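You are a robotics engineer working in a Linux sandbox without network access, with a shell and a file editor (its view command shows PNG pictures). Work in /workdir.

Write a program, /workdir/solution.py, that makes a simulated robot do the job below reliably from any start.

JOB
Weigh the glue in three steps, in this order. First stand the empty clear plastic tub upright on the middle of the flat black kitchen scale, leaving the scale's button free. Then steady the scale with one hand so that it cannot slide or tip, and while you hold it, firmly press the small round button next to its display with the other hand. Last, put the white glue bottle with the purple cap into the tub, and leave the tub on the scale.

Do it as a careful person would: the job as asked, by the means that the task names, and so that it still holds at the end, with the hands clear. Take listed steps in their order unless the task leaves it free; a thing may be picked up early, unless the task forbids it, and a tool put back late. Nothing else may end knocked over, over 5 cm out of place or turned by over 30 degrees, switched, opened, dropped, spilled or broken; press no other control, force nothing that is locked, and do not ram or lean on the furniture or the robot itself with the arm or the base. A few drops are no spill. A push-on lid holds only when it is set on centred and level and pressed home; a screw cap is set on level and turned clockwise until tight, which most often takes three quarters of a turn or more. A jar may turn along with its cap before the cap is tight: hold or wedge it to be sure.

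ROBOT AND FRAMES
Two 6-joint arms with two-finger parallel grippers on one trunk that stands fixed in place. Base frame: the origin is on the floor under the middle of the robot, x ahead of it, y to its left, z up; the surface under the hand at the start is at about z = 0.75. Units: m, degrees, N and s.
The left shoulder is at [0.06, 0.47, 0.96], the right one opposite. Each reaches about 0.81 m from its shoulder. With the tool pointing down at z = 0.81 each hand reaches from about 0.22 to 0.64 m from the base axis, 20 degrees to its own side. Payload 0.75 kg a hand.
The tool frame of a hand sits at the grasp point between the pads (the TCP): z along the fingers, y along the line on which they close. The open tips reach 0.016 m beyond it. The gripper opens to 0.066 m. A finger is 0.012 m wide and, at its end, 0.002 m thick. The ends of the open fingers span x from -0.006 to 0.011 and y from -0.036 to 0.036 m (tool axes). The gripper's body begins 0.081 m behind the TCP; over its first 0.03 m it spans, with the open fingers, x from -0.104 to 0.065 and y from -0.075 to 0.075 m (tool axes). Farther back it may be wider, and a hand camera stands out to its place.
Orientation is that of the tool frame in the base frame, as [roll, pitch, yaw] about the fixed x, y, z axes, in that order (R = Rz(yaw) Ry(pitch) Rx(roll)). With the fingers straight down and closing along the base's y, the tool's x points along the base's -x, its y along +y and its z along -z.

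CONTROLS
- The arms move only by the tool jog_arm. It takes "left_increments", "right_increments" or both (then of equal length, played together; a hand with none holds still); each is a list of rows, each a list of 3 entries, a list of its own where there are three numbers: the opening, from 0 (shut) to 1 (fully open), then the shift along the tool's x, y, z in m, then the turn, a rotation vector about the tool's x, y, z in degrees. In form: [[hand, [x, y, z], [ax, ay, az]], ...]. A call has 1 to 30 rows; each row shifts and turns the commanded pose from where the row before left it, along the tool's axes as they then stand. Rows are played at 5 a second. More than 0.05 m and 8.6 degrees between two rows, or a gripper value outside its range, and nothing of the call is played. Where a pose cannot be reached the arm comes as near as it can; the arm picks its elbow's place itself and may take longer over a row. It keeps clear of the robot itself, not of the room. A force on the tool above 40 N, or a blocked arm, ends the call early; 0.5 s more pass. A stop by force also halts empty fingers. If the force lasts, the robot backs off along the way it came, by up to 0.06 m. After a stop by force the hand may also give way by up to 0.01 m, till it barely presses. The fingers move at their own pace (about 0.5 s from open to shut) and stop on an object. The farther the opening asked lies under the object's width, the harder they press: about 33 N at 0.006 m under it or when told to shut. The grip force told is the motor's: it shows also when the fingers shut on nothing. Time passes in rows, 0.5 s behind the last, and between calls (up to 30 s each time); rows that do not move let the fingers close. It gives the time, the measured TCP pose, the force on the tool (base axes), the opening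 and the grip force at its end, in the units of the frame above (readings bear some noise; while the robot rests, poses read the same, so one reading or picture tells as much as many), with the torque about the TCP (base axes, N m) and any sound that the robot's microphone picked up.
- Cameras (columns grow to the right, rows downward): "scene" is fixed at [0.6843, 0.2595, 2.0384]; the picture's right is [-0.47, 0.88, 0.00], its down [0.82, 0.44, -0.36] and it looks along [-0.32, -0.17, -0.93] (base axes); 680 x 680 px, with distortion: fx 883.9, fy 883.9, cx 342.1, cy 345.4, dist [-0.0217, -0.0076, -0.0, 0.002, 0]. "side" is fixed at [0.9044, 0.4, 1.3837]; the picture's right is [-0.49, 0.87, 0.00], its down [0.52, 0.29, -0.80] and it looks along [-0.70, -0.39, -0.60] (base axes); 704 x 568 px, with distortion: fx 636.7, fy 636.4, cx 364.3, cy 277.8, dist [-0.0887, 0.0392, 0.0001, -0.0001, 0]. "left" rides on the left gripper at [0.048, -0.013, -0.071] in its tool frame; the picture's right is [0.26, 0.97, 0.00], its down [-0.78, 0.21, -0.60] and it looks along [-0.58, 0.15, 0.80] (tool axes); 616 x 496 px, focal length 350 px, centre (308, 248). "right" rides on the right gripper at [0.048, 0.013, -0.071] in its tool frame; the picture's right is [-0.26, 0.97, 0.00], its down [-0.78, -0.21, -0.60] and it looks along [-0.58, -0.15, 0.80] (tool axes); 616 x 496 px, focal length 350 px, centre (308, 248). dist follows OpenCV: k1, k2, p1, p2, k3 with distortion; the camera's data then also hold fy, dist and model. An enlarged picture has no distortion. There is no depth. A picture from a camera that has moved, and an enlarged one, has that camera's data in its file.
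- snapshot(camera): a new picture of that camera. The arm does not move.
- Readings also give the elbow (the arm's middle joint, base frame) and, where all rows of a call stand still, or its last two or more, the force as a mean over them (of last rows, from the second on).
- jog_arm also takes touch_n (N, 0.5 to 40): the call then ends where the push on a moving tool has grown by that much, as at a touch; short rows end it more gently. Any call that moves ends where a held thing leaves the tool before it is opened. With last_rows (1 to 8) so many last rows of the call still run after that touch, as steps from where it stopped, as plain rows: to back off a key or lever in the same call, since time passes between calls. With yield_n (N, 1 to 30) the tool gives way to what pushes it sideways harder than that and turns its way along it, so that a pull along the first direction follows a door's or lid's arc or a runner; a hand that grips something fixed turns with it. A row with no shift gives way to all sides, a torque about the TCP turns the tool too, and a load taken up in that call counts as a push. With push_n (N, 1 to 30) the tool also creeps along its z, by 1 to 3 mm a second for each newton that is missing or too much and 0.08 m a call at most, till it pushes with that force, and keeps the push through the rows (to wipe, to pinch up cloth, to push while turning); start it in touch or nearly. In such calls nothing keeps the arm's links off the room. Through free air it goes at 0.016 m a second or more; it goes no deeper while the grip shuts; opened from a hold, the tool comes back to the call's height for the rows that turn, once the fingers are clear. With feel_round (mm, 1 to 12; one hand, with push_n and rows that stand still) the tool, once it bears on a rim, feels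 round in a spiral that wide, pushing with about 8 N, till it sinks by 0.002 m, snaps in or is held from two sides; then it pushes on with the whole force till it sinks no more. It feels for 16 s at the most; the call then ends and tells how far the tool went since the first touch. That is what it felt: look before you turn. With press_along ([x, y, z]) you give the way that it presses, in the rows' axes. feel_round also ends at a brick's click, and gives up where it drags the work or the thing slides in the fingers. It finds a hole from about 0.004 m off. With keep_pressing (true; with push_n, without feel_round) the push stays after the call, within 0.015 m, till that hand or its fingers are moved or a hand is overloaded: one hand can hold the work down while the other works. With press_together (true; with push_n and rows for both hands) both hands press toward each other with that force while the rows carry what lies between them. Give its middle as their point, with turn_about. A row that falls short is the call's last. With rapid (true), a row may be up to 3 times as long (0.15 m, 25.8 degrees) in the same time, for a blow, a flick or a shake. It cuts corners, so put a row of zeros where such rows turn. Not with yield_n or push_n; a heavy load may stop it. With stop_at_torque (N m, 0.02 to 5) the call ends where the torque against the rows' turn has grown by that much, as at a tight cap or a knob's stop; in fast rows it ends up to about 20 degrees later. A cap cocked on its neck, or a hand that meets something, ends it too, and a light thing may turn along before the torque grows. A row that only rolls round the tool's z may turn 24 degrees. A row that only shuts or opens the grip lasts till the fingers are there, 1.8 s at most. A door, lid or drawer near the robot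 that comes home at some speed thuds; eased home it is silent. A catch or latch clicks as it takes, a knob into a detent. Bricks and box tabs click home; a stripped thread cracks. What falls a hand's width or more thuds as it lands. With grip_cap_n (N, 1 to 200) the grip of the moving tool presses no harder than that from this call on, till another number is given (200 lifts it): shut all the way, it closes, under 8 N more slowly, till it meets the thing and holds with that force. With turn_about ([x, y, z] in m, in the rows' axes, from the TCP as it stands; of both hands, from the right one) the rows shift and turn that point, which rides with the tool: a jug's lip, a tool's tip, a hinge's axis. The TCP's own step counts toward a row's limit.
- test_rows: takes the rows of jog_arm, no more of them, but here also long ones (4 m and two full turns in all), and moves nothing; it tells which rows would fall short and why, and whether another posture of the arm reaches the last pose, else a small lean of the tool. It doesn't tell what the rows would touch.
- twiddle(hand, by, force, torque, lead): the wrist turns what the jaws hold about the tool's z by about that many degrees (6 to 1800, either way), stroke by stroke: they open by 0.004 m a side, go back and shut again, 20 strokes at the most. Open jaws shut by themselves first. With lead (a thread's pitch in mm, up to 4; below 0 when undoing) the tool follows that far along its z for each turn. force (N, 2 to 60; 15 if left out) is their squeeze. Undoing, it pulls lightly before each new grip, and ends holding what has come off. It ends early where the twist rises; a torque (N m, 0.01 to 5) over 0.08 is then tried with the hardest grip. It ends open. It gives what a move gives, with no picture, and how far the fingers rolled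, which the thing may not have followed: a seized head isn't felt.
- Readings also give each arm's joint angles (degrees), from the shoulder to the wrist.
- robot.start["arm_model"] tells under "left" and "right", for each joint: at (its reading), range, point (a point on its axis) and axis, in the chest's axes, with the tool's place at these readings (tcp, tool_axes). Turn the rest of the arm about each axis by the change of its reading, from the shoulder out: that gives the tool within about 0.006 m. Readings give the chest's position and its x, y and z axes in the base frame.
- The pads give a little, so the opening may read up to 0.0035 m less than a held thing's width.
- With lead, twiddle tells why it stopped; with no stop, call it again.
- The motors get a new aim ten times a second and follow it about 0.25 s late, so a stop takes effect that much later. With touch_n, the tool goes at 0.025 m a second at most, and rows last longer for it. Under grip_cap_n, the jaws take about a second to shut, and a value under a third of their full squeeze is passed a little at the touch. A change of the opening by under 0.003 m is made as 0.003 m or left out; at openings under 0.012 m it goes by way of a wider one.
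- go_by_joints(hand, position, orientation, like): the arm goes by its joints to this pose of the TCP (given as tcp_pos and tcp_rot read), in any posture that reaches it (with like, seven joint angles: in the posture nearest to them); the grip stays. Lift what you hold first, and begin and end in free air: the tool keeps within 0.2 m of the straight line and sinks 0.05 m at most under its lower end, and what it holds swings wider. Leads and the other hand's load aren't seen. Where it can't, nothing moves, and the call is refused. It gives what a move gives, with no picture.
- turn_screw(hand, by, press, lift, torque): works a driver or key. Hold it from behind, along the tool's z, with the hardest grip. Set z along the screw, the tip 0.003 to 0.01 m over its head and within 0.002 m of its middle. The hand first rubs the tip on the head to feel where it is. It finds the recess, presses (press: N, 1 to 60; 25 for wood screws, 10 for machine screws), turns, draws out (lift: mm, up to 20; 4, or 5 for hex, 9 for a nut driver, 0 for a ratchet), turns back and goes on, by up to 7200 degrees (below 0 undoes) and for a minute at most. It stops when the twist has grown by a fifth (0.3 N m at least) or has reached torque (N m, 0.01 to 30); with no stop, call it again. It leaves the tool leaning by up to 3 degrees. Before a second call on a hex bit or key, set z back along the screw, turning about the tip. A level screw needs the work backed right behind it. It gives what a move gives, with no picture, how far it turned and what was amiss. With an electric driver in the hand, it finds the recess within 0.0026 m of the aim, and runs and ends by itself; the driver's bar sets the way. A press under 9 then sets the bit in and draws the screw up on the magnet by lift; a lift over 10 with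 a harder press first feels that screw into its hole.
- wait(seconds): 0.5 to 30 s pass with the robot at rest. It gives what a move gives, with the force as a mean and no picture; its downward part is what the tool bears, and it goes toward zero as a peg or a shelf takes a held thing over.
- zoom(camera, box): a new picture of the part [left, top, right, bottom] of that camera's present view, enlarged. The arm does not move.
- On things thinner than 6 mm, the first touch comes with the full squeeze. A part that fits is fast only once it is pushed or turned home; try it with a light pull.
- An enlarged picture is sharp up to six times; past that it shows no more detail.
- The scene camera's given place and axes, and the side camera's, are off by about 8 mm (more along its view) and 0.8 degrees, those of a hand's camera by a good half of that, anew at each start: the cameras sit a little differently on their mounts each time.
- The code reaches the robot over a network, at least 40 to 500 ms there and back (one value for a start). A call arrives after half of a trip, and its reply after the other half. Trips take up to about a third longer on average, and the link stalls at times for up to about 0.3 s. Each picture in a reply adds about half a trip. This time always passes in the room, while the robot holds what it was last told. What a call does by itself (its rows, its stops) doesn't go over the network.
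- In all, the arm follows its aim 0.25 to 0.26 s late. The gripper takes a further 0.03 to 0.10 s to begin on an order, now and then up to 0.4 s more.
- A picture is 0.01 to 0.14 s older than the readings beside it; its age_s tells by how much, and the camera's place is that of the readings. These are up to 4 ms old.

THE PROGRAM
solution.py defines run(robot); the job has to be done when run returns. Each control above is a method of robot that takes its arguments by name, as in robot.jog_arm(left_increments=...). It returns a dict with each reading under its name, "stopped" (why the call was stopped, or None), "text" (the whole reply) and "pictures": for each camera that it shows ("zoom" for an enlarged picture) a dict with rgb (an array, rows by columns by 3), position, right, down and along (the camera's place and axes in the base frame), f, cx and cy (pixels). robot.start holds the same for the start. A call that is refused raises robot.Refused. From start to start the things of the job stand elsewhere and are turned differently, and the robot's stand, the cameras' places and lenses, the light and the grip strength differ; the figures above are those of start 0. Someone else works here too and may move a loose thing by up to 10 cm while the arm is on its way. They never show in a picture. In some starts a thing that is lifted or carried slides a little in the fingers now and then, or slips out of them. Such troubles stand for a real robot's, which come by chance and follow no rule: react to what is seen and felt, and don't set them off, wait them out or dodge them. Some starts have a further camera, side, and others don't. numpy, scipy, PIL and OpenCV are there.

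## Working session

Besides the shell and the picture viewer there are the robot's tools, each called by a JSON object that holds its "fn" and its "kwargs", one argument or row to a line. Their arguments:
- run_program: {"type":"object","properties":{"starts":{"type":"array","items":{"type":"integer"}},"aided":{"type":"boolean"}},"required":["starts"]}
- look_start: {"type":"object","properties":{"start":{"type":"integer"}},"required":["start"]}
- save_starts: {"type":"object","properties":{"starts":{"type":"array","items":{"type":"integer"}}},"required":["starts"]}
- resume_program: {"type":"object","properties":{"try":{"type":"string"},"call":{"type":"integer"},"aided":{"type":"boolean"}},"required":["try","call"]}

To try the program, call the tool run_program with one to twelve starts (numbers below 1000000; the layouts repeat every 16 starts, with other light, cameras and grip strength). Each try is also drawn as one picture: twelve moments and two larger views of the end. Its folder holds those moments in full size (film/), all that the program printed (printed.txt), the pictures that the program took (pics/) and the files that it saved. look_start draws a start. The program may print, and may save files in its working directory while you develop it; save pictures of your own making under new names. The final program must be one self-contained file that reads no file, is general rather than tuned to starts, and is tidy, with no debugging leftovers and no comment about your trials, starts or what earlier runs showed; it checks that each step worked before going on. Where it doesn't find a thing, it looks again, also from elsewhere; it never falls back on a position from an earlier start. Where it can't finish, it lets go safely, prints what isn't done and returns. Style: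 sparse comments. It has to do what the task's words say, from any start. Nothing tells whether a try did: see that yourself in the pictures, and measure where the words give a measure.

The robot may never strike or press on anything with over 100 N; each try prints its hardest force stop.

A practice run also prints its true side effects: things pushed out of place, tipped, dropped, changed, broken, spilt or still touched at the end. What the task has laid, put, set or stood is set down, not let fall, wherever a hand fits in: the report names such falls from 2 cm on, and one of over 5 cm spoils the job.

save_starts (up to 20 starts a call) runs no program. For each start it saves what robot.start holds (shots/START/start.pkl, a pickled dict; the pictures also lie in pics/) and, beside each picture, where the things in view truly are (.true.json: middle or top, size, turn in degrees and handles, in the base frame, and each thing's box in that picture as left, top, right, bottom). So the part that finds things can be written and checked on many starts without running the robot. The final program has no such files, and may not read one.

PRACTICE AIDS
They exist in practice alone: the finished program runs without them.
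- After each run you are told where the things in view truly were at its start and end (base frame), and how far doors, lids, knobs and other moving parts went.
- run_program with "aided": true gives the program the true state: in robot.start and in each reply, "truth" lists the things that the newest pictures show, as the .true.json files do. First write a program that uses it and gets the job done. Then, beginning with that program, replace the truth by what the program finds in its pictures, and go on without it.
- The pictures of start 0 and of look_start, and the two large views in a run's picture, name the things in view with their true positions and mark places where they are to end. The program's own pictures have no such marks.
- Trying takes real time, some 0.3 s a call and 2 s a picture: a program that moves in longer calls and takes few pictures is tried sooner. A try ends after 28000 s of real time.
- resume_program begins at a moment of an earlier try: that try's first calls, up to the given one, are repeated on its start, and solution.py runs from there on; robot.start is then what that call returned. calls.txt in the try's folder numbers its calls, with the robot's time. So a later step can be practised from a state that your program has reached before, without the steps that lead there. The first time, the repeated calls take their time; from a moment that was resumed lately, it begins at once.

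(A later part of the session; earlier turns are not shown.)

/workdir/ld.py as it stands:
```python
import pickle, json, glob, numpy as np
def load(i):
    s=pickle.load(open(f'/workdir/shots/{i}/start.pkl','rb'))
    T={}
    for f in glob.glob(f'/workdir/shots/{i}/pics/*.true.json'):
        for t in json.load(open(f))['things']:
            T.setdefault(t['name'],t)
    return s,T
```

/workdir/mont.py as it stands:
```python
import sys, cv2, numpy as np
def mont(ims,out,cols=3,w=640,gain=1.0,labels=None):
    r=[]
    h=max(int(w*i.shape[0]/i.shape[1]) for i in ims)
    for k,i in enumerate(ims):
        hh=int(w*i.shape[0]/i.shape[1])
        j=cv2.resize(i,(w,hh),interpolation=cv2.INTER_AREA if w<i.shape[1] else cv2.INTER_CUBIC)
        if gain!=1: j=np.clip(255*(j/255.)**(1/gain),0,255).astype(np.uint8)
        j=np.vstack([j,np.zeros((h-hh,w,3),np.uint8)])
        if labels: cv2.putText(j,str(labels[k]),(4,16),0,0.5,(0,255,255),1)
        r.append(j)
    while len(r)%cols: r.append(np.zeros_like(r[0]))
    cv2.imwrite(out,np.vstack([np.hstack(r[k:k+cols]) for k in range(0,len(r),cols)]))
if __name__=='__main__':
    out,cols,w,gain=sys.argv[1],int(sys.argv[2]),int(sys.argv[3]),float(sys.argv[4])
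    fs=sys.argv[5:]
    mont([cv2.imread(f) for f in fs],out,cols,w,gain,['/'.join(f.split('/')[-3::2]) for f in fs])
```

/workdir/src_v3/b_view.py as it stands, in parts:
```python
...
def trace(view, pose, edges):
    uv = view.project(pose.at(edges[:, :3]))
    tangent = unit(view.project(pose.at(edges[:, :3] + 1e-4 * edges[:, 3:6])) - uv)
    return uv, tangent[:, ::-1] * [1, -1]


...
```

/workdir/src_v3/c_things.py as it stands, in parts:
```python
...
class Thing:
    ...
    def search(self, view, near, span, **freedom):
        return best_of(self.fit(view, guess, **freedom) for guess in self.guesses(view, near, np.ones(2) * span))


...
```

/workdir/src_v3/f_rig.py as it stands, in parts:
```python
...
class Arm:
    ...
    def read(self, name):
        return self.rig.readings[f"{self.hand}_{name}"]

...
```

```bash
cd /workdir; cat src/d_camera.py src/e_arm.py src/f_rig.py
```

```text
# ---------------------------------------------------------------- hand cameras

FULL = 0.066
TIP = np.array([0.0034, 0.0, 0.016])


def nominal_mount(hand):
    s = SIDE[hand]
    axes = np.array([[0.256 * s, 0.9667, 0], [-0.7757, 0.2057 * s, -0.5967], [-0.5768, 0.1528 * s, 0.8025]])
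    return Pose([0.048, -0.0127 * s, -0.0703], Rotation.from_matrix(axes.T).as_matrix())


def finger_edges(opening):
    near, far = np.array([0.0085, 0.0004, 0.0162]), np.array([-0.0016, -0.0003, 0.0162])
    edges = np.vstack([line(near, near + 0.035 * np.array([0.202, 0.434, -1]), 24, ANY),
                       line(far, far + 0.05 * np.array([-0.351, 0.096, -1]), 24, ANY),
                       line([near[0], far[1], far[2]], far, 8, ANY)])
    edges[:, 1] += opening / 2
    return np.vstack([edges, edges * [1, -1, 1, 1, -1, 1, 1, 1, 1]])


def hide_fingers(view, tool, opening):
    blade = [[0.0085, 0, 0.0165], [-0.0016, 0, 0.0165], [0.020, 0.005, -0.04], [0.020, 0.026, -0.04],
             [-0.0215, 0.005, -0.04], [-0.0215, 0.026, -0.04]]
    root = [[x, y, z] for x in (-0.02, 0.022) for y in (0.003, 0.04) for z in (-0.034, -0.05)]
    for part in (blade, root):
        for s in (1, -1):
            view.hide(tool.at((np.array(part) + [0, opening / 2, 0]) * [1, s, 1]), 4)


def calibrate_mount(hand, shots):
    """The camera's true place on the gripper, from the open fingers' outline in (picture, opening) pairs."""
    nominal = nominal_mount(hand)
    across = np.arange(-0.01, 0.0101, 0.0005)
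    shifts = np.stack(np.meshgrid(across, across, np.arange(-0.022, 0.0221, 0.002)), -1).reshape(-1, 3) @ nominal.R.T
    views, score = [], 0
    for picture, opening in shots:
        view, edges = View(picture), finger_edges(opening)[::2]
        view.pose = nominal
        gy, gx = np.gradient(np.log(view.smooth + 6), axis=(0, 1))
        xx, yy, xy = (cv2.GaussianBlur(g.sum(2), (0, 0), 1.2) for g in (gx * gx, gy * gy, gx * gy))
        grain = np.dstack([xx - yy, 2 * xy]) / (xx + yy + 0.03 ** 2)[..., None]
        nx, ny = trace(view, Pose(), edges)[1].T
        uv = view.project(edges[None, :, :3] - shifts[:, None])
        score = score + (sample(grain, uv) * np.c_[nx * nx - ny * ny, 2 * nx * ny]).sum(2).mean(1)
        views.append((view, finger_edges(opening)))
    start = Pose(-shifts[score.argmax()])

    def place(x):
        return start.turned(x[3:], nominal.p).moved(x[:3])

    fits = [align(view, lambda *_: edges, place, [0.003] * 3 + [0.4] * 3, (5, 3, 2, 1.5, 1.5)) for view, edges in views]
    weights = np.array([found for _, found, _ in fits]) ** 4 + 1e-9
    return place(np.average([x for x, _, _ in fits], 0, weights)).inv() @ nominal


# ---------------------------------------------------------------- arm geometry

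SHOULDER = {hand: np.array([0.06, 0.47 * s, 0.96]) for hand, s in SIDE.items()}
UPPER_ARM, FOREARM, WRIST = 0.306, 0.300, 0.200
DEAD_BAND = np.array([0.2, 1.1, 0.35])
DOWN = np.diag([-1.0, 1.0, -1.0])


def hand_axes(facing, forward=0.0, leftward=0.0):
    """Tool axes with the camera facing this azimuth and the fingers leaning forward and to its left."""
    return turn(UP * facing) @ turn([leftward, -forward, 0]) @ DOWN


def hand_angles(R):
    top = -R[:, 2]
    swing = unit(np.cross(UP, top)) * np.degrees(np.arccos(np.clip(top[2], -1, 1)))
    facing = azimuth((turn(swing).T @ R @ DOWN)[:, 0])
    lean = turn(-UP * facing) @ swing
    return np.array([facing, -lean[1], lean[0]])


def posture(hand, tool):
    """Elbow, wrist and strain of the arm at this tool pose; a strain over 1 is out of reach."""
    wrist = tool.at([0, 0, -WRIST])
    span = wrist - SHOULDER[hand]
    length, out = np.linalg.norm(span), unit(span)
    across = unit(np.cross(UP, out))
    along = min((UPPER_ARM ** 2 - FOREARM ** 2 + length ** 2) / (2 * length), UPPER_ARM)
    elbow = SHOULDER[hand] + along * out + np.sqrt(UPPER_ARM ** 2 - along ** 2) * np.cross(out, across)
    fore, fingers = unit(wrist - elbow), tool.R[:, 2]
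    hinge = unit(np.cross(fore, fingers))
    bend = np.degrees(np.arccos(np.clip(fore @ fingers, -1, 1)))
    roll = np.degrees(np.arccos(np.clip(hinge @ across, -1, 1)))
    spin = np.degrees(np.arccos(np.clip(hinge @ tool.R[:, 1], -1, 1)))
    strain = max((length - 0.49) / 0.102, (0.26 - length) / 0.08, (bend - 95) / 24, (40 - bend) / 24,
                 (roll - 60) / 70, (spin - 90) / 72, 0)
    return elbow, wrist, strain


def main_joints(hand, tool):
    """The arm's azimuth, the upper arm's elevation and the elbow's angle."""
    elbow, wrist, _ = posture(hand, tool)
    swing = azimuth(wrist - SHOULDER[hand])
    upper, fore = (azimuth([v @ heading(swing), v[2]]) for v in (elbow - SHOULDER[hand], wrist - elbow))
    return np.array([swing, upper, fore - upper])


def bent(hand, tool, angles):
    """The tool pose with the arm's six joints turned on by these angles."""
    elbow, wrist, _ = posture(hand, tool)
    shoulder, fore, fingers = SHOULDER[hand], unit(wrist - elbow), tool.R[:, 2]
    hinge = unit(np.cross(wrist - shoulder, UP))
    axes = np.array([UP, hinge, hinge, fore, unit(np.cross(fingers, fore)), fingers]) * np.reshape(angles, (6, 1))
    for axis, point in zip(axes[::-1], (wrist, wrist, wrist, elbow, shoulder, shoulder)):
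        tool = tool.turned(axis, point)
    return tool


def joint_offsets(looks, yaw):
    """The scale's pose and each arm's true less its read joint angles, from (hand, reading, scale in tool) looks.

    The offsets are taken to be a few degrees, and to shift a hand in a usual posture by a few millimetres only."""
    def unpack(x):
        return standing(x[0], x[1], TABLE, yaw + x[2]), dict(zip(SIDE, x[3:].reshape(2, 6)))

    def residuals(x):
        scale, offsets = unpack(x)
        parts = [x[2:3] / 0.6, x[3:] / 2.5]
        for hand, angles in offsets.items():
            usual = Pose(SHOULDER[hand] + [0.38, 0, -0.08], hand_axes(0, 10))
            parts.append((bent(hand, usual, angles).p - usual.p) / 0.0025)
        for hand, reading, seen in looks:
            pose = bent(hand, reading, offsets[hand]) @ seen
            parts += [(pose.p - scale.p) / 0.002, rotvec(pose.R @ scale.R.T) / 0.8]
        return np.concatenate(parts)

    result = least_squares(residuals, np.r_[0.4, np.zeros(14)], x_scale="jac")
    note('joint offsets', result.cost, result.x)  # DEV
    if result.cost > 40:
        raise Trouble("the hands' views of the scale do not agree")
    return unpack(result.x)


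def glide(hand, a, b, step, swing, pivot=(0, 0, 0)):
    """Poses from a to b; the tool point `pivot` goes straight and the wrist never spins through its limit."""
    def angles(tool):
        values, arm = hand_angles(tool.R), azimuth(tool.at([0, 0, -WRIST]) - SHOULDER[hand])
        return np.r_[arm + wrap(values[0] - arm), values[1:]]

    first, last, start, end = angles(a), angles(b), a.at(pivot), b.at(pivot)
    angle = np.linalg.norm(last - first)
    way = np.linalg.norm(end - start) + np.radians(angle) * np.linalg.norm(pivot)
    count = int(np.ceil(max(way / step, angle / swing, 1)))
    poses = []
    for t in np.arange(1, count + 1) / count:
        R = hand_axes(*(first + t * (last - first)))
        poses.append(Pose(start + t * (end - start) - R @ pivot, R))
    return poses


class Block:
    """A box whose upright edges may be rounded; with a wall thickness, only its upright walls."""

    def __init__(self, low, high, pose=Pose(), radius=0.0, wall=1.0):
        self.pose, self.half = pose @ Pose(np.add(low, high) / 2), abs(np.subtract(high, low)) / 2
        self.radius, self.wall = radius, wall

    def gaps(self, points):
        def combined(a, b):
            return np.hypot(np.maximum(a, 0), np.maximum(b, 0)) + np.minimum(np.maximum(a, b), 0)

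        beyond = abs((points - self.pose.p) @ self.pose.R) - self.half
        outside = combined(beyond[..., 0] + self.radius, beyond[..., 1] + self.radius) - self.radius
        return combined(np.maximum(outside, -outside - self.wall), beyond[..., 2])

    def skin(self, spacing):
        ticks = [np.linspace(-h, h, int(np.ceil(2 * h / spacing)) + 1) for h in self.half]
        grid = np.stack(np.meshgrid(*ticks), -1).reshape(-1, 3)
        return self.pose.at(grid[(abs(grid) > self.half - 1e-9).any(1)])

    def placed(self, pose):
        return Block(-self.half, self.half, pose @ self.pose, self.radius)


def gap(points, blocks):
    return min((block.gaps(points).min() for block in blocks), default=1.0)


GRIPPER = [Block([-0.030, -0.075, -0.112], [0.034, 0.075, -0.081]),
           Block([-0.110, -0.026, -0.145], [-0.050, 0.026, -0.088]),
           Block([-0.060, -0.015, -0.135], [-0.020, 0.015, -0.100]),
           Block([0.034, -0.022, -0.095], [0.066, 0.022, -0.066]),
           Block([-0.032, -0.034, -0.225], [0.032, 0.034, -0.112])]
GRIPPER_SKIN = np.vstack([block.skin(0.016) for block in GRIPPER])
PLATFORM = Block([-0.3, -0.62, 0.76], [0.19, 0.62, 0.835])


def finger_blocks(opening):
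    slices = [(0.016, -0.002, -0.008, 0.012, 0.008), (-0.002, -0.02, -0.014, 0.016, 0.016),
              (-0.02, -0.04, -0.021, 0.021, 0.025), (-0.04, -0.081, -0.027, 0.027, 0.036)]
    return [Block([back, s * opening / 2, low], [front, s * (opening / 2 + thick), high])
            for high, low, back, front, thick in slices for s in (1, -1)]


@functools.cache
def hand_skin(opening):
    return np.vstack([GRIPPER_SKIN] + [block.skin(0.016) for block in finger_blocks(opening)[2:]])


def hand_blocks(hand, tool, opening):
    elbow, wrist, _ = posture(hand, tool)
    blocks = [block.placed(tool) for block in GRIPPER + finger_blocks(opening)]
    for a, b in ((SHOULDER[hand] - 0.13 * UP, SHOULDER[hand]), (SHOULDER[hand], elbow), (elbow, wrist)):
        axes = Rotation.align_vectors([b - a], [UP])[0].as_matrix()
        blocks.append(Block([-0.04, -0.04, -0.03], [0.04, 0.04, np.linalg.norm(b - a) + 0.03], Pose(a, axes)))
    return blocks


# ---------------------------------------------------------------- the robot

class Arm:
    """One arm. Its poses are the readings, corrected by its joints' offsets."""

    def __init__(self, rig, hand):
        self.rig, self.hand = rig, hand
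        self.grip, self.force, self.width, self.held = 1.0, 200, FULL, Pose()
        self.mount, self.offsets, self.lead = nominal_mount(hand), np.zeros(6), np.zeros(3)
        self.rest = Pose([0.30, 0.60 * SIDE[hand], 1.08], hand_axes(20 * SIDE[hand]))

    def read(self, name):
        return self.rig.readings[f"{self.hand}_{name}"]

    @property
    def reading(self):
        return Pose(self.read("tcp_pos"), Rotation.from_euler("xyz", self.read("tcp_rot"), degrees=True).as_matrix())

    @property
    def pose(self):
        return bent(self.hand, self.reading, self.offsets)

    @property
    def opening(self):
        return max(self.read("opening"), 0.0)

    @property
    def holds(self):
        return self.grip == 0 and self.opening > 0.001

    def blocks(self):
        return hand_blocks(self.hand, self.pose, self.opening)

    def command(self, pose, lead):
        return bent(self.hand, pose, np.r_[lead, 0, 0, 0] - self.offsets)

    def play(self, poses, **options):
        """Run through these poses. Friction holds each joint back, so the commands lead in the way that it is to turn."""
        joints = [main_joints(self.hand, pose) for pose in (self.pose, *poses)]
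        lead, last, rows = self.lead, self.command(self.pose, self.lead), []
        for pose, change in zip(poses, wrap(np.diff(joints, axis=0))):
            lead = np.clip(lead + 8 * change, -DEAD_BAND, DEAD_BAND)
            aim = self.command(pose, lead)
            shift, spin = aim.p - last.p, rotvec(last.R.T @ aim.R)
            count = int(max(np.linalg.norm(shift) / 0.049, np.linalg.norm(spin) / 8.5)) + 1
            for k in range(count):
                axes = last.R @ turn(spin * k / count)
                rows.append([self.grip, (axes.T @ shift / count).tolist(), (spin / count).tolist()])
            last = aim
        for first in range(0, len(rows), 30):
            self.rig.readings = self.rig.call("jog_arm", **{f"{self.hand}_increments": rows[first:first + 30]}, **options)
            if self.rig.readings["stopped"]:
                self.lead = np.zeros(3)
                raise Trouble(f"the {self.hand} arm was {self.rig.readings['stopped']}")
        lag = 0 if "push_n" in options else wrap(joints[-1] - main_joints(self.hand, self.pose))
        self.lead = np.clip(lead + lag, -DEAD_BAND, DEAD_BAND)
        note('        miss', self.pose.p - poses[-1].p, 'lead', self.lead)  # DEV

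    def route(self, goals, step, pivot=(0, 0, 0)):
        return [pose for a, b in zip([self.pose, *goals], goals)
                for pose in glide(self.hand, a, b, step, min(300 * step, 7.5), pivot)]

    def go(self, *goals, step=0.04, within=0.03, limit=0.045, pivot=(0, 0, 0)):
        """Move through the goals, then make up for the joints' lag till the last is nearly met."""
        for _ in range(4):
            self.play(self.route(goals, step, pivot))
            miss = np.linalg.norm(goals[-1].p - self.pose.p)
            if miss > limit:
                raise Trouble(f"the {self.hand} arm did not get through")
            if miss < within:
                break
            goals, step = goals[-1:], min(step, 0.015)

    def push(self, way, force, rows, **options):
        self.play([self.pose.moved(0.002 * way)] * rows, push_n=force, press_along=(self.reading.R.T @ way).tolist(), **options)

    def land(self):
        """Sink gently till the hand or its load bears on something."""
        for _ in range(16):
            before = self.pose.p[2]
            self.push(-UP, 3, 10)
            if before - self.pose.p[2] < 0.006 or not self.holds:
                break

    def set_grip(self, grip, force=200):
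        if (grip, force) != (self.grip, self.force):
            self.grip, self.force = grip, force
            self.play([self.pose] * (2 if force == 200 else 8), grip_cap_n=force)
            self.width = self.opening

    def has_slid(self):
        """Whether the fingers have come onto a thinner part of the load since this was last asked."""
        before, self.width = self.width, min(self.width, self.opening)
        return self.width < before - 0.006


class Rig:
    def __init__(self, robot):
        self.robot, self.readings = robot, robot.start
        self.arms = {hand: Arm(self, hand) for hand in SIDE}
        self.fixed = {name: Pose() for name in ("scene", "side") if name in robot.start["pictures"]}
        self.frames = {name: View(picture) for name, picture in robot.start["pictures"].items()}

    def call(self, control, **arguments):
        try:
            return getattr(self.robot, control)(**arguments)
        except self.robot.Refused as refusal:
            raise Trouble(f"{control} was refused: {refusal}") from refusal

    def other(self, arm):
        return next(a for a in self.arms.values() if a is not arm)

    def box_round(self, camera, points):
        """The part of a camera's picture that holds these points, or None if that is most of it."""
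        frame = self.frames[camera]
        if camera in self.arms:
            frame.pose = self.arms[camera].pose @ self.arms[camera].mount
        else:
            points = self.fixed[camera].inv().at(points)
        size, uv = np.array(frame.clear.shape[::-1]), frame.project(points)
        low, high = np.clip(uv.min(0), 0, size), np.clip(uv.max(0), 0, size)
        half = np.maximum((high - low) / 2, size.min() / 10)
        middle = np.clip((low + high) / 2, half, size - half)
        if (2 * half / size).max() < 0.8:
            return [int(v) for v in (*(middle - half), *(middle + half))]
        return None

    def picture(self, camera, box=None):
        if box:
            return self.call("zoom", camera=camera, box=box)["pictures"]["zoom"]
        return self.call("snapshot", camera=camera)["pictures"][camera]

    def view(self, camera, points=None):
        """A new picture in the common frame, enlarged round the points, with the arms masked out."""
        view, arm = View(self.picture(camera, points is not None and self.box_round(camera, points))), self.arms.get(camera)
        if arm:
            tool = bent(camera, view.pose @ nominal_mount(camera).inv(), arm.offsets)
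            view.pose, view.pivot, view.play = tool @ arm.mount, tool.p, 0.8
            hide_fingers(view, tool, arm.opening)
        else:
            view.pose = self.fixed[camera] @ view.pose
        for block in (b for a in self.arms.values() if a is not arm for b in a.blocks()):
            view.hide(block.skin(1.0), 3)
        return view
```

```bash
cd /workdir; cat src/g_plan.py src/h_bench.py devlog.py tr.py
```

```text
# ---------------------------------------------------------------- choosing poses

BENCH_TOP = Block([0.2, -1.0, 0.7], [1.0, 1.0, TABLE - 0.005])
BENCH_BACK = Block([0.62, -1.0, 0.7], [1.0, 1.0, TABLE + 0.08])
FURNITURE = [PLATFORM, BENCH_TOP, BENCH_BACK]
HANDY, AWKWARD = 20.0, 60.0
DICE = np.random.default_rng(0)


def cheapest(options):
    return min(options, key=lambda option: option[0])


def effort(hand, poses, opening, obstacles, room=0.03, give=0.0):
    """How awkward these tool poses are, by the arm's strain and its nearness to furniture and to obstacles that may give."""
    total = 0.0
    for pose in poses:
        elbow, wrist, strain = posture(hand, pose)
        if strain > 1:
            total += 100 * strain
            continue
        skin = pose.at(hand_skin(round(opening, 2)))
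        nearest = min(gap(skin, FURNITURE), gap(skin, obstacles) + give, gap(np.linspace(wrist, elbow, 8), obstacles) - 0.04)
        total += 2 * strain ** 2 + 6 * strain ** 8 + (max(room - nearest, 0) / 0.008) ** 3
    return total


def unseen(hand, tool, opening, points, blocks=()):
    """The share of the points that the hand's camera would miss from this pose."""
    camera = tool @ nominal_mount(hand)
    x, y, z = camera.inv().at(points).T
    missed = (abs(x) > 0.82 * z) | (abs(y) > 0.66 * z)
    rays = points + unit(camera.p - points) * np.linspace(0.01, 1, 24)[:, None, None] * z[:, None]
    for block in [*blocks, *(finger.placed(tool) for finger in finger_blocks(opening))]:
        missed |= (block.gaps(rays) < 0).any(0)
    return missed.mean()


def vantage(hand, points, obstacles, whim, screens=(), side=0):
    """A tool pose from which the hand's camera has a good view of the points. A whim adds chance to the costs."""
    target, options = points.mean(0), []
    outward = azimuth(target - SHOULDER[hand])
    for swing, slope, distance in itertools.product(range(-60, 61, 20), (38, 50, 62, 74), (0.3, 0.35, 0.4)):
        axes = hand_axes(outward + swing - 12 * SIDE[hand], 68 - slope)
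        eye = target + distance * (np.sin(np.radians(slope)) * UP - np.cos(np.radians(slope)) * heading(outward + swing))
        tool = Pose(eye - axes @ nominal_mount(hand).p, axes)
        cost = effort(hand, [tool], FULL, obstacles, 0.05) + 15 * unseen(hand, tool, FULL, points, screens)
        cost += ((swing - side) / 40) ** 2 + ((slope - 50) / 25) ** 2 + 8 * distance + (max(0.96 - tool.p[2], 0) / 0.04) ** 2
        options.append((cost + whim * DICE.random(), tool))
    return cheapest(options)[1]


def backed(tool, distance):
    return tool.moved(-distance * tool.R[:, 2])


def detour(arm, goal, obstacles):
    """The easiest way to the goal: straight, or over the things on the table."""
    def raised(tool, height, pull):
        rise = max(height - tool.p[2], 0)
        inward = heading(azimuth(SHOULDER[arm.hand] - tool.p))
        return tool.moved(rise * UP + pull * inward * min(np.linalg.norm(SHOULDER[arm.hand] - tool.p) / 0.5, 1) ** 4)

    def cost(way):
        poses = arm.route(way, 0.03)
        return effort(arm.hand, poses, arm.opening, obstacles, 0.04) + 0.3 * len(poses)

    levels = list(itertools.product((0.9, 0.97, 1.04), (0.0, 0.05, 0.1)))
    ways = [[goal]] + [[raised(arm.pose, *level), raised(goal, *level), goal] for level in levels]
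    return min(ways, key=cost)


class Grip:
    """The tool's pose in a thing's frame as the thing is taken, and as it is carried."""

    def __init__(self, taken, opening, cost, carried=None):
        self.taken, self.opening, self.cost, self.carried = taken, opening, cost, carried or taken


def tub_grips(place):
    """Pinches on the middle of each wall, tipped a little so that the tub hangs level."""
    for (inward, distance), along, forward in itertools.product(
            [(0, 0.09), (90, 0.06), (180, 0.09), (270, 0.06)], (1, -1), range(-30, 31, 10)):
        axes = turn(np.cross(heading(inward), UP) * 7) @ hand_axes(inward - 90 * along, forward)
        yield Grip(Pose(UP * 0.056 - distance * heading(inward), axes), 0.8, (forward / 25) ** 2 + 25 * (distance - 0.06))


def bottle_grips(place):
    """Across the flat of the body, which holds best, or else on the cap's collar, about which a fallen bottle can swing."""
    def on_collar(axes, short):
        return Pose(NECK - short * axes[:, 2], axes)

    if fallen(place):
        for end, forward, roll in itertools.product((0, 180), range(-30, 31, 10), range(-20, 21, 10)):
            level, short = hand_axes(azimuth(place.R[:, 2]) + end, forward), 0.005 + 0.00015 * abs(roll)
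            taken = on_collar(turn(UP * roll) @ place.R.T @ level, short)
            if taken.R[2, 2] < 0.3:
                yield Grip(taken, 0.64, (forward / 12) ** 2 + (roll / 10) ** 2, on_collar(upright(place).R.T @ level, short))
        return
    for facing, askew, forward in itertools.product((0, 180), range(-24, 25, 8), (40, 47, 55)):
        yield Grip(Pose(UP * 0.078, hand_axes(facing + askew, forward)), 1.0, (askew / 12) ** 2 + ((forward - 40) / 15) ** 2)
    for facing, forward in itertools.product(range(0, 360, 15), (-30, -15, 15, 30, 45)):
        yield Grip(on_collar(hand_axes(facing, forward), 0.002), 0.9, HANDY + ((forward - 25) / 20) ** 2)


def tip_on(point, axes):
    """The tool pose that puts the lowest part of the shut fingertips on this point."""
    lowest = TIP + [np.clip(-0.02 * axes[2, 0], -0.004, 0.004), 0, 0]
    return Pose(point - axes @ lowest, axes)


def bearing(hand, tool):
    """The way to command a soft arm so that it pushes straight down and does not skid outward."""
    return unit(0.35 * heading(azimuth(SHOULDER[hand] - tool.p)) - UP)


def press_poses(scale, obstacles, whim):
    """The holding hand and its pose, then the pressing hand and its pose."""
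    def ranked(hand, spot):
        options = []
        for facing, forward, leftward in itertools.product(range(0, 360, 20), range(-30, 31, 10), range(-30, 31, 10)):
            lean = np.hypot(forward, leftward)
            tool = tip_on(scale.at(spot), hand_axes(facing, forward, leftward))
            if lean < 37 and posture(hand, tool)[2] < 1 and unseen(hand, backed(tool, 0.03), 0, scale.at(DISPLAY)) < 0.3:
                cost = effort(hand, [tool, backed(tool, 0.06)], 0, obstacles, 0.02)
                cost += effort(hand, [tool.moved(0.02 * bearing(hand, tool))], 0, [], 0.008) + (lean / 30) ** 2
                options.append((cost + whim * DICE.random(), tool))
        return sorted(options, key=lambda option: option[0])[:50]

    holder, presser = ("left", "right") if scale.at(HOLD)[1] > scale.at(BUTTON)[1] else ("right", "left")
    best, presses = (AWKWARD, None, None), ranked(presser, BUTTON)
    for hold_cost, hold in ranked(holder, HOLD):
        blocks = hand_blocks(holder, hold, 0)
        for press_cost, press in presses:
            if hold_cost + press_cost < best[0]:
                cost = hold_cost + press_cost + (max(0.05 - gap(press.at(hand_skin(0)), blocks), 0) / 0.015) ** 3
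                best = cheapest([best, (cost, hold, press)])
    note('press plan', best[0])  # DEV
    if best[1] is None:
        raise Trouble("there is no room for both hands at the scale")
    return holder, best[1], presser, best[2]


# ---------------------------------------------------------------- keeping track of the things

SURE = 0.6
WORK_AREA, WORK_SPAN = np.array([0.42, 0.0, TABLE]), np.array([0.24, 0.56])


class Bench:
    def __init__(self, rig):
        self.rig, self.places = rig, {}

    def obstacles(self, arm, but=None):
        things = [block for thing, pose in self.places.items() if thing is not but for block in thing.blocks(pose)]
        return things + self.rig.other(arm).blocks()

    def free_spot(self, thing, near):
        """The nearest place on the table where the thing can stand clear of the others."""
        others = [block for other, pose in self.places.items() if other is not thing for block in other.blocks(pose)]
        spots = [standing(np.clip(near.p[0], 0.36, 0.39), near.p[1] + shift, TABLE, near.yaw)
                 for shift in sorted(np.arange(-0.24, 0.25, 0.03), key=abs)]
        return max(spots, key=lambda spot: min(gap(spot.at(thing.points), others), 0.08))

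    def masked(self, view, thing):
        """The view without the things that may stand on this one."""
        view = copy.copy(view)
        for cover in THINGS[THINGS.index(thing) + 1:]:
            if cover in self.places:
                view.hide(self.places[cover].at(cover.points), 3)
        return view

    def find(self, view, thing, guess, span, **freedom):
        view = self.masked(view, thing)
        sighting = thing.match(view, guess, **freedom)
        if sighting.found < 0.8:
            near = np.r_[guess.at(thing.middle)[:2], thing.foot(guess)[2]]
            sighting = best_of([sighting, thing.search(view, near, span, **freedom)])
        if 0.2 < sighting.found < 0.75 and thing is not SCALE:
            tilted = thing.match(view, sighting.pose, **{**freedom, "tip": 8.0})
            sighting = tilted if tilted.merit > sighting.merit + 0.1 else sighting
        report(self, thing, sighting, view, guess, freedom)  # DEV
        return sighting

    def look(self, camera, thing, guess, span=0.03, **freedom):
        return self.find(self.rig.view(camera, thing.bounds(guess, span)), thing, guess, span, **freedom)

    def support(self, thing, point):
        """The height of what a thing would stand on at this point."""
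        for base, top in ((TUB, TUB_FLOOR), (SCALE, SCALE_TOP)):
            place = self.places.get(base)
            if THINGS.index(base) < THINGS.index(thing) and place:
                if (abs(place.inv().at(point)) < base.points.max(0))[:2].all():
                    return place.p[2] + top
        return TABLE

    def scan(self, camera, things):
        """Search a camera's whole picture, and check each thing in an enlarged one; returns the things not found."""
        view, missing = self.rig.view(camera), list(things)
        for thing in reversed(things):
            sighting = thing.fit(view, self.places[thing]) if thing in self.places else best_of([])
            if sighting.merit < 0.75:
                sighting = best_of([sighting, thing.search(view, WORK_AREA, WORK_SPAN, rise=0.02)])
            if sighting.merit > 0.35:
                sighting = self.look(camera, thing, sighting.pose, rise=0.02)
            if sighting.merit > SURE:
                self.places[thing] = sighting.pose
                missing.remove(thing)
        for thing in (thing for thing in things if thing not in missing):
            place = self.places[thing]
            foot, ray = thing.foot(place), place.at(thing.middle) - view.pose.p
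            self.places[thing] = place.moved(ray * (self.support(thing, foot) - foot[2]) / ray[2])
        return missing

    def first_sight(self, arm):
        """The arm's reading and the scale in its tool frame, while the camera's aim may still be well off."""
        place = self.places[SCALE]
        view = self.masked(self.rig.view(arm.hand, SCALE.bounds(place, 0.05)), SCALE)
        eye, best, seen = view.pose, best_of([]), None
        for tilt in [0 * UP] + [5 * heading(angle) for angle in range(0, 360, 60)]:
            if best.found < 0.85:
                view.pose, view.play = eye.turned(tilt, view.pivot), 4.0
                sighting = SCALE.search(view, place.p, 0.06)
                report(self, SCALE, sighting, view, place, {})  # DEV
                if sighting.merit > best.merit:
                    best, seen = sighting, arm.mount @ view.pose.inv() @ sighting.pose
        if best.merit < SURE:
            raise Trouble(f"the {arm.hand} hand does not see the scale")
        return arm.hand, eye @ arm.mount.inv(), seen

    def locate(self, arm, thing, guess, spot, leeway, **freedom):
        """A thing's pose as this hand sees it; the given spot on it has to be within the leeway of the guess."""
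        sighting = self.look(arm.hand, thing, guess, leeway + 0.005, **freedom)
        pose = sighting.pose
        if thing is not SCALE and abs((guess.inv() @ pose).yaw) > 90:
            pose = pose @ standing(0, 0, 0, 180)
        if sighting.found < 0.55 or sighting.seen < 0.1 or np.linalg.norm(pose.at(spot) - guess.at(spot)) > leeway:
            raise Trouble(f"the {thing.name} is not where it was")
        return pose

    def see_load(self, view, arm, thing):
        """Find how the load hangs now: it may have slid or swung. The less of it shows, the less its distance is trusted."""
        place = arm.pose @ arm.held
        slid = [place.moved(-drop * UP) for drop in np.arange(0.015, 0.1, 0.015)]
        swung = [arm.pose @ Pose(R=turn([0, angle, 0])) @ arm.held for angle in range(-90, 91, 10) if angle]
        best = thing.match(view, place, tip=4, spin=8)
        if best.merit < 0.72:
            other = best_of(thing.fit(view, guess, tip=4, spin=8) for guess in slid + swung)
            best = other if other.merit > best.merit + 0.1 else best
        report(self, thing, best, view, place, dict(tip=4, spin=8))  # DEV
        if best.merit > SURE:
            ray = unit(best.pose.at(thing.middle) - view.pose.p)
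            deeper = (place.at(thing.middle) - best.pose.at(thing.middle)) @ ray
            self.places[thing] = best.pose.moved(ray * np.clip(deeper, -0.015, 0.015) * (1 - best.seen))
            arm.held = arm.pose.inv() @ self.places[thing]

    def watch(self, arm, thing, base):
        """See from the other hand where the base stands, and how the load hangs over it."""
        for span in (0.03, 0.13):
            points = np.vstack([base.bounds(self.places[base], span), thing.bounds(self.places[thing], 0.03)])
            view = self.rig.view(self.rig.other(arm).hand, points)
            sighting = self.find(view, base, upright(self.places[base]), span)
            if sighting.merit > SURE:
                level = rotvec(upright(sighting.pose).R @ sighting.pose.R.T)
                self.places[base] = sighting.pose.turned(level, view.pivot)
                view.pose, view.play = view.pose.turned(level, view.pivot), 0.01
                return self.see_load(view, arm, thing)
        raise Trouble(f"the {base.name} is not where it was")




# ---- development only
import pickle as _pickle, os as _os
_LOG = open('trace.txt', 'w'); _REC = open('replies.pkl', 'wb'); _VIEWS = open('views.pkl', 'wb')
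_NAMES = {'scale': 'kitchen scale', 'tub': 'scrap tub', 'glue bottle': 'glue bottle'}
def note(*a):
    print(*[np.round(x, 4 if abs(x).max() < 3 else 1).tolist() if isinstance(x, np.ndarray) else round(float(x), 4) if isinstance(x, (float, np.floating)) else x for x in a], file=_LOG, flush=True)
def _strip(r):
    r = dict(r); r['pictures'] = {k: {a: b for a, b in p.items() if a != 'rgb'} for k, p in r.get('pictures', {}).items()}
    return r
class Spy:
    def __init__(s, robot):
        s._r = robot; s.start = robot.start; s.Refused = robot.Refused; s.n = 0; s.truth = robot.start.get('truth'); s.pics = 0; s.last = robot.start
        _pickle.dump(('start', {}, _strip(robot.start)), _REC)
    def __getattr__(s, name):
        f = getattr(s._r, name)
        def call(**kw):
            s.n += 1
            r = f(**kw)
            s.last = r
            _pickle.dump((name, kw, _strip(r)), _REC); _REC.flush()
            if r.get('truth'): s.truth = r['truth']
            opts = ' '.join(f"{k[0]}{len(v)}" if k.endswith('increments') else f"{k}={v}" for k, v in kw.items() if k not in ('press_along', 'keep_pressing'))
            if name in ('snapshot', 'zoom'):
                s.pics += 1; s.camera = kw['camera']
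                note(f'  #{s.n} pic{s.pics}', opts)
            else:
                hs = [h for h in SIDE if h + '_increments' in kw or kw.get('hand') == h] or list(SIDE)
                note(f'  #{s.n}', '' if name == 'jog_arm' else name, opts, 't', r.get('clock'), *[f"{r.get(h+'_tcp_pos')} F{r.get(h+'_contact_force')} o{r.get(h+'_opening')}" for h in hs], 'STOP ' + str(r['stopped'])[8:120] if r.get('stopped') else '')
                extra = [l for l in r['text'].split('\n') if not l.startswith(('clock', 'left_', 'right_', 'chest', 'left joints', 'right joints', 'stopped in', 'stops so')) and l.strip()]
                if extra: note('      |', ' / '.join(extra)[:300])
            return r
        return call
def true_thing(spy, name):
    for t in spy.truth or []:
        if t['name'] == name: return t
def true_pose(spy, name):
    t = true_thing(spy, name)
    return t and standing(*t['centre'][:2], t['foot_top_z'][0], t['yaw'])
def report(job, thing, s, view, guess, freedom):
    camera = job.rig.robot.camera
    t = true_thing(job.rig.robot, _NAMES[thing.name]); m = s.pose.at(thing.middle)
    err = f"err {np.round((m - t['centre']) * 1000).astype(int).tolist()} yaw {wrap(s.pose.yaw - t['yaw'], 180):.0f} truetilt {t['tilt']}" if t else ''
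    note(f"    see {camera} {thing.name} {np.round(m, 3).tolist()} yaw {s.pose.yaw:.0f} lean {s.pose.lean:.1f} found {s.found:.2f} seen {s.seen:.2f} {err}")
    _pickle.dump(dict(n=job.rig.robot.n, pic=job.rig.robot.pics, camera=camera, thing=thing.name, guess=(guess.p, guess.R), got=(s.pose.p, s.pose.R, s.found, s.seen), freedom=freedom, truth=job.rig.robot.truth,
        view=dict(pose=(view.pose.p, view.pose.R), f=view.f, centre=view.centre, dist=view.dist, pivot=view.pivot, play=view.play, clear=cv2.imencode('.png', view.clear.astype(np.uint8))[1])), _VIEWS); _VIEWS.flush()
    if s.seen:
        im = np.clip(255 * (view.rgb / 255.) ** 0.7, 0, 255).astype(np.uint8)[..., ::-1].copy()
        im[view.clear == 0] = im[view.clear == 0] * np.array([1, .6, .6])
        for q in trace(view, s.pose, thing.edges(view, s.pose))[0]:
            if abs(q).max() < 5000: cv2.circle(im, tuple(int(round(a * 16)) for a in q), 16, (0, 255, 0), -1, cv2.LINE_AA, 4)
        cv2.imwrite(f'fit_{job.rig.robot.n:03d}_{camera}_{thing.name[-3:]}.jpg', im, [cv2.IMWRITE_JPEG_QUALITY, 80])
import sys,re
# tr.py run [from_call to_call] [-a]: compact trace
run=sys.argv[1]; args=[a for a in sys.argv[2:] if not a.startswith('-')]
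lo,hi=(int(args[0]),int(args[1])) if args else (0,9999)
full='-a' in sys.argv; n=0
for l in open(f'runs/{run}/trace.txt'):
    m=re.match(r'  #(\d+)',l)
    if m: n=int(m.group(1))
    if not lo<=n<=hi or l.startswith('        miss') and '-m' not in sys.argv: continue
    if m and (' pic' in l or not full): continue
    if 'see scene' in l and '-s' not in sys.argv: continue
    l=l.rstrip().replace(', ',' ').replace('glue bottle','bot').replace(' truetilt ',' tt').replace('    see ',f' {n} ').replace('found ','f').replace('seen ','s').replace('the force on the tool changed by as much as was asked; the command','touch').replace('[0.','[.').replace(' 0.',' .').replace('-0.','-.')
    print(l[:150])
```

```bash
cd /workdir; ls runs | tail -12; python tr.py 024_start35 0 140 | head -70; echo; python tr.py 024_start33 0 80 | head -40
```

```text
022_start29
022_start30
022_start31
023_start29
024_start28
024_start29
024_start30
024_start31
024_start32
024_start33
024_start34
024_start35
 10 side scale [.4 -.001 .755] yaw -114 lean .0 f0.96 s1.00 err [0 2 -4] yaw -0 tt0
 13 left scale [.401 .014 .742] yaw -117 lean 4.1 f0.90 s0.99 err [1 17 -17] yaw -3 tt0
 14 right scale [.401 -.013 .752] yaw -117 lean 2.5 f0.94 s0.82 err [1 -10 -7] yaw -3 tt0
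 17 left scale [.411 -.002 .761] yaw -117 lean 4.3 f0.94 s1.00 err [11 1 2] yaw -3 tt0
 18 right scale [.399 -.008 .755] yaw -117 lean 2.8 f0.97 s0.86 err [-1 -5 -4] yaw -3 tt0
 22 side scale [.4 -.001 .755] yaw -114 lean .0 f0.96 s1.00 err [0 2 -4] yaw -0 tt0
joint offsets 5.5984 [.4 -.0 -.1 1.4 .7 -.8 -4.1 1.2 .0 .5 .9 -1.1 -.9 2.0 -2.4]
tub on scale [-.2697 -.0843 .0] 163.3848
plan .7324 left [.0 .06 .056] [48.7 -9.9 -7.0] [65.3 -10.0 -7.0]
 30 left tub [.433 .274 .785] yaw 49 lean .3 f0.99 s0.26 err [1 -2 0] yaw -1 tt0
 32 left tub [.433 .274 .784] yaw 49 lean .4 f0.98 s0.28 err [1 -2 -1] yaw -1 tt0
 34 left tub [.433 .274 .784] yaw 49 lean .4 f0.00 s0.00 err [1 -2 -1] yaw -1 tt0
TROUBLE the tub is not where it was
tub on scale [-.2697 -.0843 .0] 163.406
plan .9575 left [.0 .06 .056] [48.1 -19.9 -7.1] [64.7 -19.9 -7.1]
 46 left tub [.433 .275 .783] yaw 49 lean .3 f0.98 s0.29 err [1 -1 -2] yaw -1 tt0
 48 left tub [.433 .274 .785] yaw 49 lean .4 f0.98 s0.27 err [1 -2 0] yaw -1 tt0
 50 left tub [.425 .266 .785] yaw 49 lean .4 f1.00 s0.12 err [-7 -10 0] yaw -1 tt0
TROUBLE the tub is not where it was
tub on scale [-.2698 -.0843 .0] 163.3866
plan 1.166 left [.0 .06 .056] [48.1 -19.9 -7.1] [64.7 -19.9 -7.1]
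 62 left tub [.433 .275 .783] yaw 49 lean .3 f0.98 s0.28 err [1 -1 -2] yaw -1 tt0
 64 left tub [.433 .274 .785] yaw 49 lean .3 f0.98 s0.27 err [1 -2 0] yaw -1 tt0
 66 left tub [.433 .274 .785] yaw 49 lean .3 f0.00 s0.00 err [1 -2 0] yaw -1 tt0
TROUBLE the tub is not where it was
tub on scale [-.2698 -.0844 .0] 163.4175
plan 1.4071 left [-.0 -.06 .056] [48.7 10.0 7.0] [-114.7 10.0 7.0]
 78 left tub [.434 .274 .784] yaw 49 lean .7 f0.99 s0.54 err [2 -2 -1] yaw -1 tt0
 80 left tub [.433 .273 .785] yaw 49 lean 1.2 f0.91 s0.46 err [1 -3 0] yaw -1 tt0
 82 left tub [.433 .274 .785] yaw 49 lean 1.5 f0.78 s0.45 err [1 -2 0] yaw -1 tt0
 89 right scale [.404 -.008 .756] yaw -114 lean .6 f0.89 s0.78 err [4 -5 -3] yaw -0 tt0
 89 right tub [.42 -.018 .856] yaw -114 lean 2.6 f0.89 s0.60 err [4 -6 -2] yaw -0 tt3
over seat [-.0038 -.001 .0559] 2.6335
 91 right scale [.404 -.008 .756] yaw -114 lean .4 f0.88 s0.76 err [4 -5 -3] yaw -0 tt0
 91 right tub [.421 -.016 .824] yaw -114 lean .6 f0.83 s0.63 err [3 -5 -2] yaw -0 tt1
over seat [-.0011 -.0009 .0246] .5678
set down height -.0022
tub on scale [.0002 .0211 .018] .2255
press plan 1.9321
 108 left scale [.404 -.003 .758] yaw -114 lean .8 f0.91 s0.68 err [4 0 -1] yaw 0 tt0
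 110 left scale [.404 -.003 .758] yaw -114 lean .9 f0.90 s0.68 err [4 0 -1] yaw 0 tt0
bear left [-.0002 .0009 .0005]
 118 right scale [.405 -.007 .762] yaw -114 lean .6 f0.94 s0.55 err [5 -4 3] yaw -0 tt0
 121 right scale [.405 -.006 .762] yaw -114 lean .6 f0.93 s0.53 err [5 -3 3] yaw 0 tt0
      | heard: click
bear right [-.0013 -.0016 -.0019]
holder [-2.5 3.3 16.4]
tub on scale [.0003 .0211 .018] .1416
bottle in tub [.298 .1591 -.018] .0205
plan 5.2822 right [.0 .0 .078] [44.3 40.0 -.0] [-16.3 40.0 .0]
 139 right bot [.444 -.344 .835] yaw 36 lean .8 f0.84 s0.85 err [1 4 -2] yaw 0 tt0

 10 side scale [.439 -.022 .754] yaw -64 lean .0 f0.90 s1.00 err [5 7 -5] yaw 0 tt0
 13 left scale [.433 -.039 .766] yaw -63 lean 3.7 f0.96 s0.69 err [-1 -10 7] yaw 1 tt0
 14 right scale [.426 -.029 .754] yaw -63 lean 2.3 f0.93 s1.00 err [-8 0 -5] yaw 1 tt0
 17 left scale [.429 -.024 .749] yaw -63 lean 3.1 f0.91 s1.00 err [-5 5 -10] yaw 1 tt0
 18 right scale [.426 -.018 .767] yaw -62 lean 3.0 f0.97 s0.93 err [-8 11 8] yaw 2 tt0
 22 side scale [.439 -.022 .754] yaw -64 lean .0 f0.90 s1.00 err [5 7 -5] yaw 0 tt0
joint offsets 4.7214 [.4 -.0 -.1 -1.5 -.2 .5 4.2 -.9 -2.0 .8 .4 -.7 -2.5 1.2 2.2]
tub on scale [-.2719 .0935 .0] -159.211
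plan 1.642 left [.09 -.0 .056] [47.4 .0 -7.0] [26.6 .0 -7.0]
 30 left tub [.397 .259 .786] yaw 137 lean .7 f0.98 s0.24 err [0 2 1] yaw 0 tt0
 34 left tub [.412 .254 .785] yaw 33 lean .0 f0.43 s0.11 err [25 60 0] yaw 75 tt0
TROUBLE the tub is not where it was
tub on scale [-.2203 .0563 .0] -158.6143
plan 1.6149 left [.09 -.0 .056] [-131.4 -10.0 7.0] [-152.8 -10.0 7.0]
 46 left tub [.386 .196 .784] yaw 138 lean .9 f0.95 s0.54 err [-1 2 -1] yaw -0 tt0
 48 left tub [.386 .197 .785] yaw 138 lean .8 f0.97 s0.37 err [-1 3 0] yaw -0 tt0
 50 left tub [.386 .197 .785] yaw 138 lean .8 f0.79 s0.41 err [-1 3 0] yaw -0 tt0
 57 right scale [.436 -.027 .759] yaw -63 lean .1 f0.98 s0.70 err [2 2 0] yaw 1 tt0
 57 right tub [.452 -.02 .852] yaw 118 lean 3.7 f0.80 s0.75 err [0 0 -1] yaw 0 tt4
over seat [-.0005 .0021 .0506] 3.6504
 59 right scale [.436 -.027 .759] yaw -63 lean .2 f0.97 s0.68 err [2 2 0] yaw 1 tt0
 59 right tub [.453 -.021 .821] yaw 117 lean .7 f0.82 s0.79 err [1 -1 0] yaw 1 tt1
over seat [.0002 -.0004 .019] .6672
set down height -.0008
tub on scale [-.0005 .0191 .018] 179.2947
press plan 2.0737
 76 left scale [.435 -.026 .758] yaw -64 lean .6 f0.94 s0.56 err [1 3 -1] yaw 0 tt0
 79 left scale [.435 -.025 .758] yaw -64 lean .7 f0.99 s0.47 err [1 4 -1] yaw 0 tt0
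```

```bash
cd /workdir; cat lib.py; cat t9.py | head -40; for r in runs/016_* runs/017_* runs/024_*; do echo -n "$(basename $r) "; python - "$r" <<'E'
import sys,re
L=open(sys.argv[1]+'/trace.txt').read().split('\n')
out=[];cur=None
for l in L:
    if l.startswith('plan'):
        cur=[l.split(' ',2)[2].replace(', ',' ')[:48]]; out.append(cur)
    elif cur is not None and 'see ' in l and ' tub ' in l and ('see '+cur[0].split()[0]) in l and len(cur)<4:
        m=re.search(r'found (\S+) seen (\S+)',l); cur.append(m.group(1)+'/'+m.group(2))
print([' '.join(c) for c in out if '0.056' in c[0]][-1])
E
done
```

```text
import glob, pickle, time
def note(*a): print(*[np.round(x,4) if isinstance(x,(np.ndarray,float)) else x for x in a])
for _f in sorted(glob.glob('/workdir/src/[a-z]_*.py')): exec(compile(open(_f).read(),_f,'exec'))
from ld import load
from mont import mont
NAMES={'scale':'kitchen scale','tub':'scrap tub','bottle':'glue bottle'}
def truepose(T,k):
    if isinstance(T,list): T={t['name']:t for t in T}
    t=T.get(NAMES[k])
    if t is None: return None
    return standing(*t['centre'][:2],t['foot_top_z'][0],t['yaw'])
def bgr(v,g=0.7): return np.clip(255*(v.rgb/255.)**g,0,255).astype(np.uint8)[...,::-1].copy()
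def draw(im,v,pose,edges,c=(0,255,0),nrm=False):
    uv,n=trace(v,pose,edges)
    for q,m,s in zip(uv,n,v.sees(uv)):
        if abs(q).max()>5000: continue
        cv2.circle(im,tuple(int(round(a*16)) for a in q),12,c if s else (255,0,0),-1,cv2.LINE_AA,4)
        if nrm: cv2.line(im,tuple(int(a) for a in q),tuple(int(a) for a in q+5*m),(0,0,255))
def picfile(path):
    import json
    p=json.load(open(path+'.json')); p['rgb']=cv2.imread(path+'.png')[...,::-1].copy(); return p
np.set_printoptions(suppress=True,linewidth=200)
exec(open('lib.py').read())
class FakeRobot:
    def __init__(s,start): s.start=start
def fakejob(i):
    s,T=load(i); job=Job(FakeRobot(s)); r=job.rig.readings=dict(s)
    for h,a in job.arms.items():
        r[h+'_tcp_pos']=a.rest.p; r[h+'_tcp_rot']=Rotation.from_matrix(a.rest.R).as_euler('xyz',degrees=True)
    for th,k in ((SCALE,'scale'),(TUB,'tub'),(BOTTLE,'bottle')): job.places[th]=truepose(T,k)
    return job
if __name__=='__main__':
  for i in range(16):
    job=fakejob(i); P=job.places; P[TUB]=P[SCALE]@Pose(PAN); t=time.time()
    print(i,P[BOTTLE].p[:2],round(P[BOTTLE].yaw),end=' ')
    _,arm,grip,seat=job.plan(BOTTLE_LOAD)
    a,b=P[BOTTLE]@grip.taken,seat@grip.carried
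    print('      strain %.2f %.2f %.2f gaps %.3f %.3f  %.1fs'%(posture(arm.hand,a)[2],posture(arm.hand,b)[2],posture(arm.hand,b.moved(UP*.1))[2],gap(a.at(hand_skin(.07)),FURNITURE+job.bench.obstacles(arm,BOTTLE)),gap(b.at(hand_skin(.07)),FURNITURE+job.bench.obstacles(arm,BOTTLE)),time.time()-t))
016_start0 left [0.09 -0.0 0.056] [-89.6 0.0 -7.0] [43.6 -0 0.97/0.25 0.92/0.23 0.97/0.20
016_start1 left [0.09 -0.0 0.056] [47.2 -0.0 -7.0] [26.5 -0 0.99/0.22 0.98/0.23 0.93/0.19
016_start14 left [-0.0 -0.06 0.056] [100.7 -10.0 7.0] [-95.3 0.99/0.57 0.98/0.45 0.96/0.31
016_start15 left [-0.0 -0.06 0.056] [3.9 9.9 7.0] [-109.3 10 0.94/0.59 0.78/0.46 0.77/0.46
016_start3 left [0.0 0.06 0.056] [48.5 -10.0 -7.0] [65.1 -1 0.98/0.30 0.99/0.29 0.97/0.16
016_start4 left [0.0 0.06 0.056] [-68.9 9.9 7.0] [-90.1 9.9 0.98/0.58 0.92/0.47 0.82/0.41
016_start6 left [0.09 -0.0 0.056] [20.0 0.0 -7.0] [1.4 -0.0 0.95/0.26 0.94/0.24 0.98/0.21
016_start7 left [0.0 0.06 0.056] [-1.8 -0.0 7.0] [-102.6 0. 0.96/0.56 0.95/0.48 0.75/0.43
017_start11 left [-0.0 -0.06 0.056] [57.8 0.0 7.0] [-100.5 0 0.97/0.59 0.96/0.47 0.95/0.43
017_start12 left [-0.0 -0.06 0.056] [-79.5 -10.0 -7.0] [66.2 0.98/0.40 0.98/0.27 0.96/0.24
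017_start13 left [0.0 0.06 0.056] [-65.3 -0.0 7.0] [-97.0 -0 0.94/0.58 0.97/0.48 0.90/0.43
017_start2 left [-0.0 -0.06 0.056] [31.8 10.0 7.0] [-72.7 9 0.96/0.56 0.94/0.46 0.76/0.44
017_start21 left [0.0 0.06 0.056] [-16.1 10.0 7.0] [-90.4 9. 0.96/0.57 0.91/0.47 0.71/0.41
017_start26 left [-0.09 0.0 0.056] [-107.1 19.9 -7.1] [-4.3  0.98/0.28 0.98/0.18 0.85/0.16
017_start8 left [-0.0 -0.06 0.056] [-28.9 -19.9 -7.1] [66.2 0.99/0.28 0.97/0.28 0.88/0.14
017_start9 left [-0.0 -0.06 0.056] [-2.7 9.9 7.0] [-110.7 9 0.95/0.57 0.90/0.46 0.76/0.41
024_start28 left [0.0 0.06 0.056] [-78.5 0.0 7.0] [-113.4 0. 0.89/0.56 0.88/0.45 0.90/0.44
024_start29 left [0.0 0.06 0.056] [-64.7 -0.0 7.0] [-96.9 0. 0.97/0.57 0.97/0.50 0.94/0.44
024_start30 left [0.0 0.06 0.056] [-79.0 -9.9 7.0] [-95.4 -9 0.97/0.55 0.98/0.45 0.98/0.31
024_start31 left [-0.0 -0.06 0.056] [4.2 10.0 7.0] [-109.5 1 0.79/0.59 0.77/0.50 0.78/0.46
024_start32 left [0.09 -0.0 0.056] [-89.6 -0.0 -7.0] [43.5 0 0.98/0.25 0.99/0.22 0.90/0.19
024_start33 left [0.09 -0.0 0.056] [-131.4 -10.0 7.0] [-152. 0.95/0.54 0.97/0.37 0.79/0.41
024_start34 left [-0.0 -0.06 0.056] [32.0 9.9 7.0] [-73.0 10 0.89/0.60 0.82/0.50 0.80/0.44
024_start35 left [-0.0 -0.06 0.056] [48.7 10.0 7.0] [-114.7  0.99/0.54 0.91/0.46 0.78/0.45
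```

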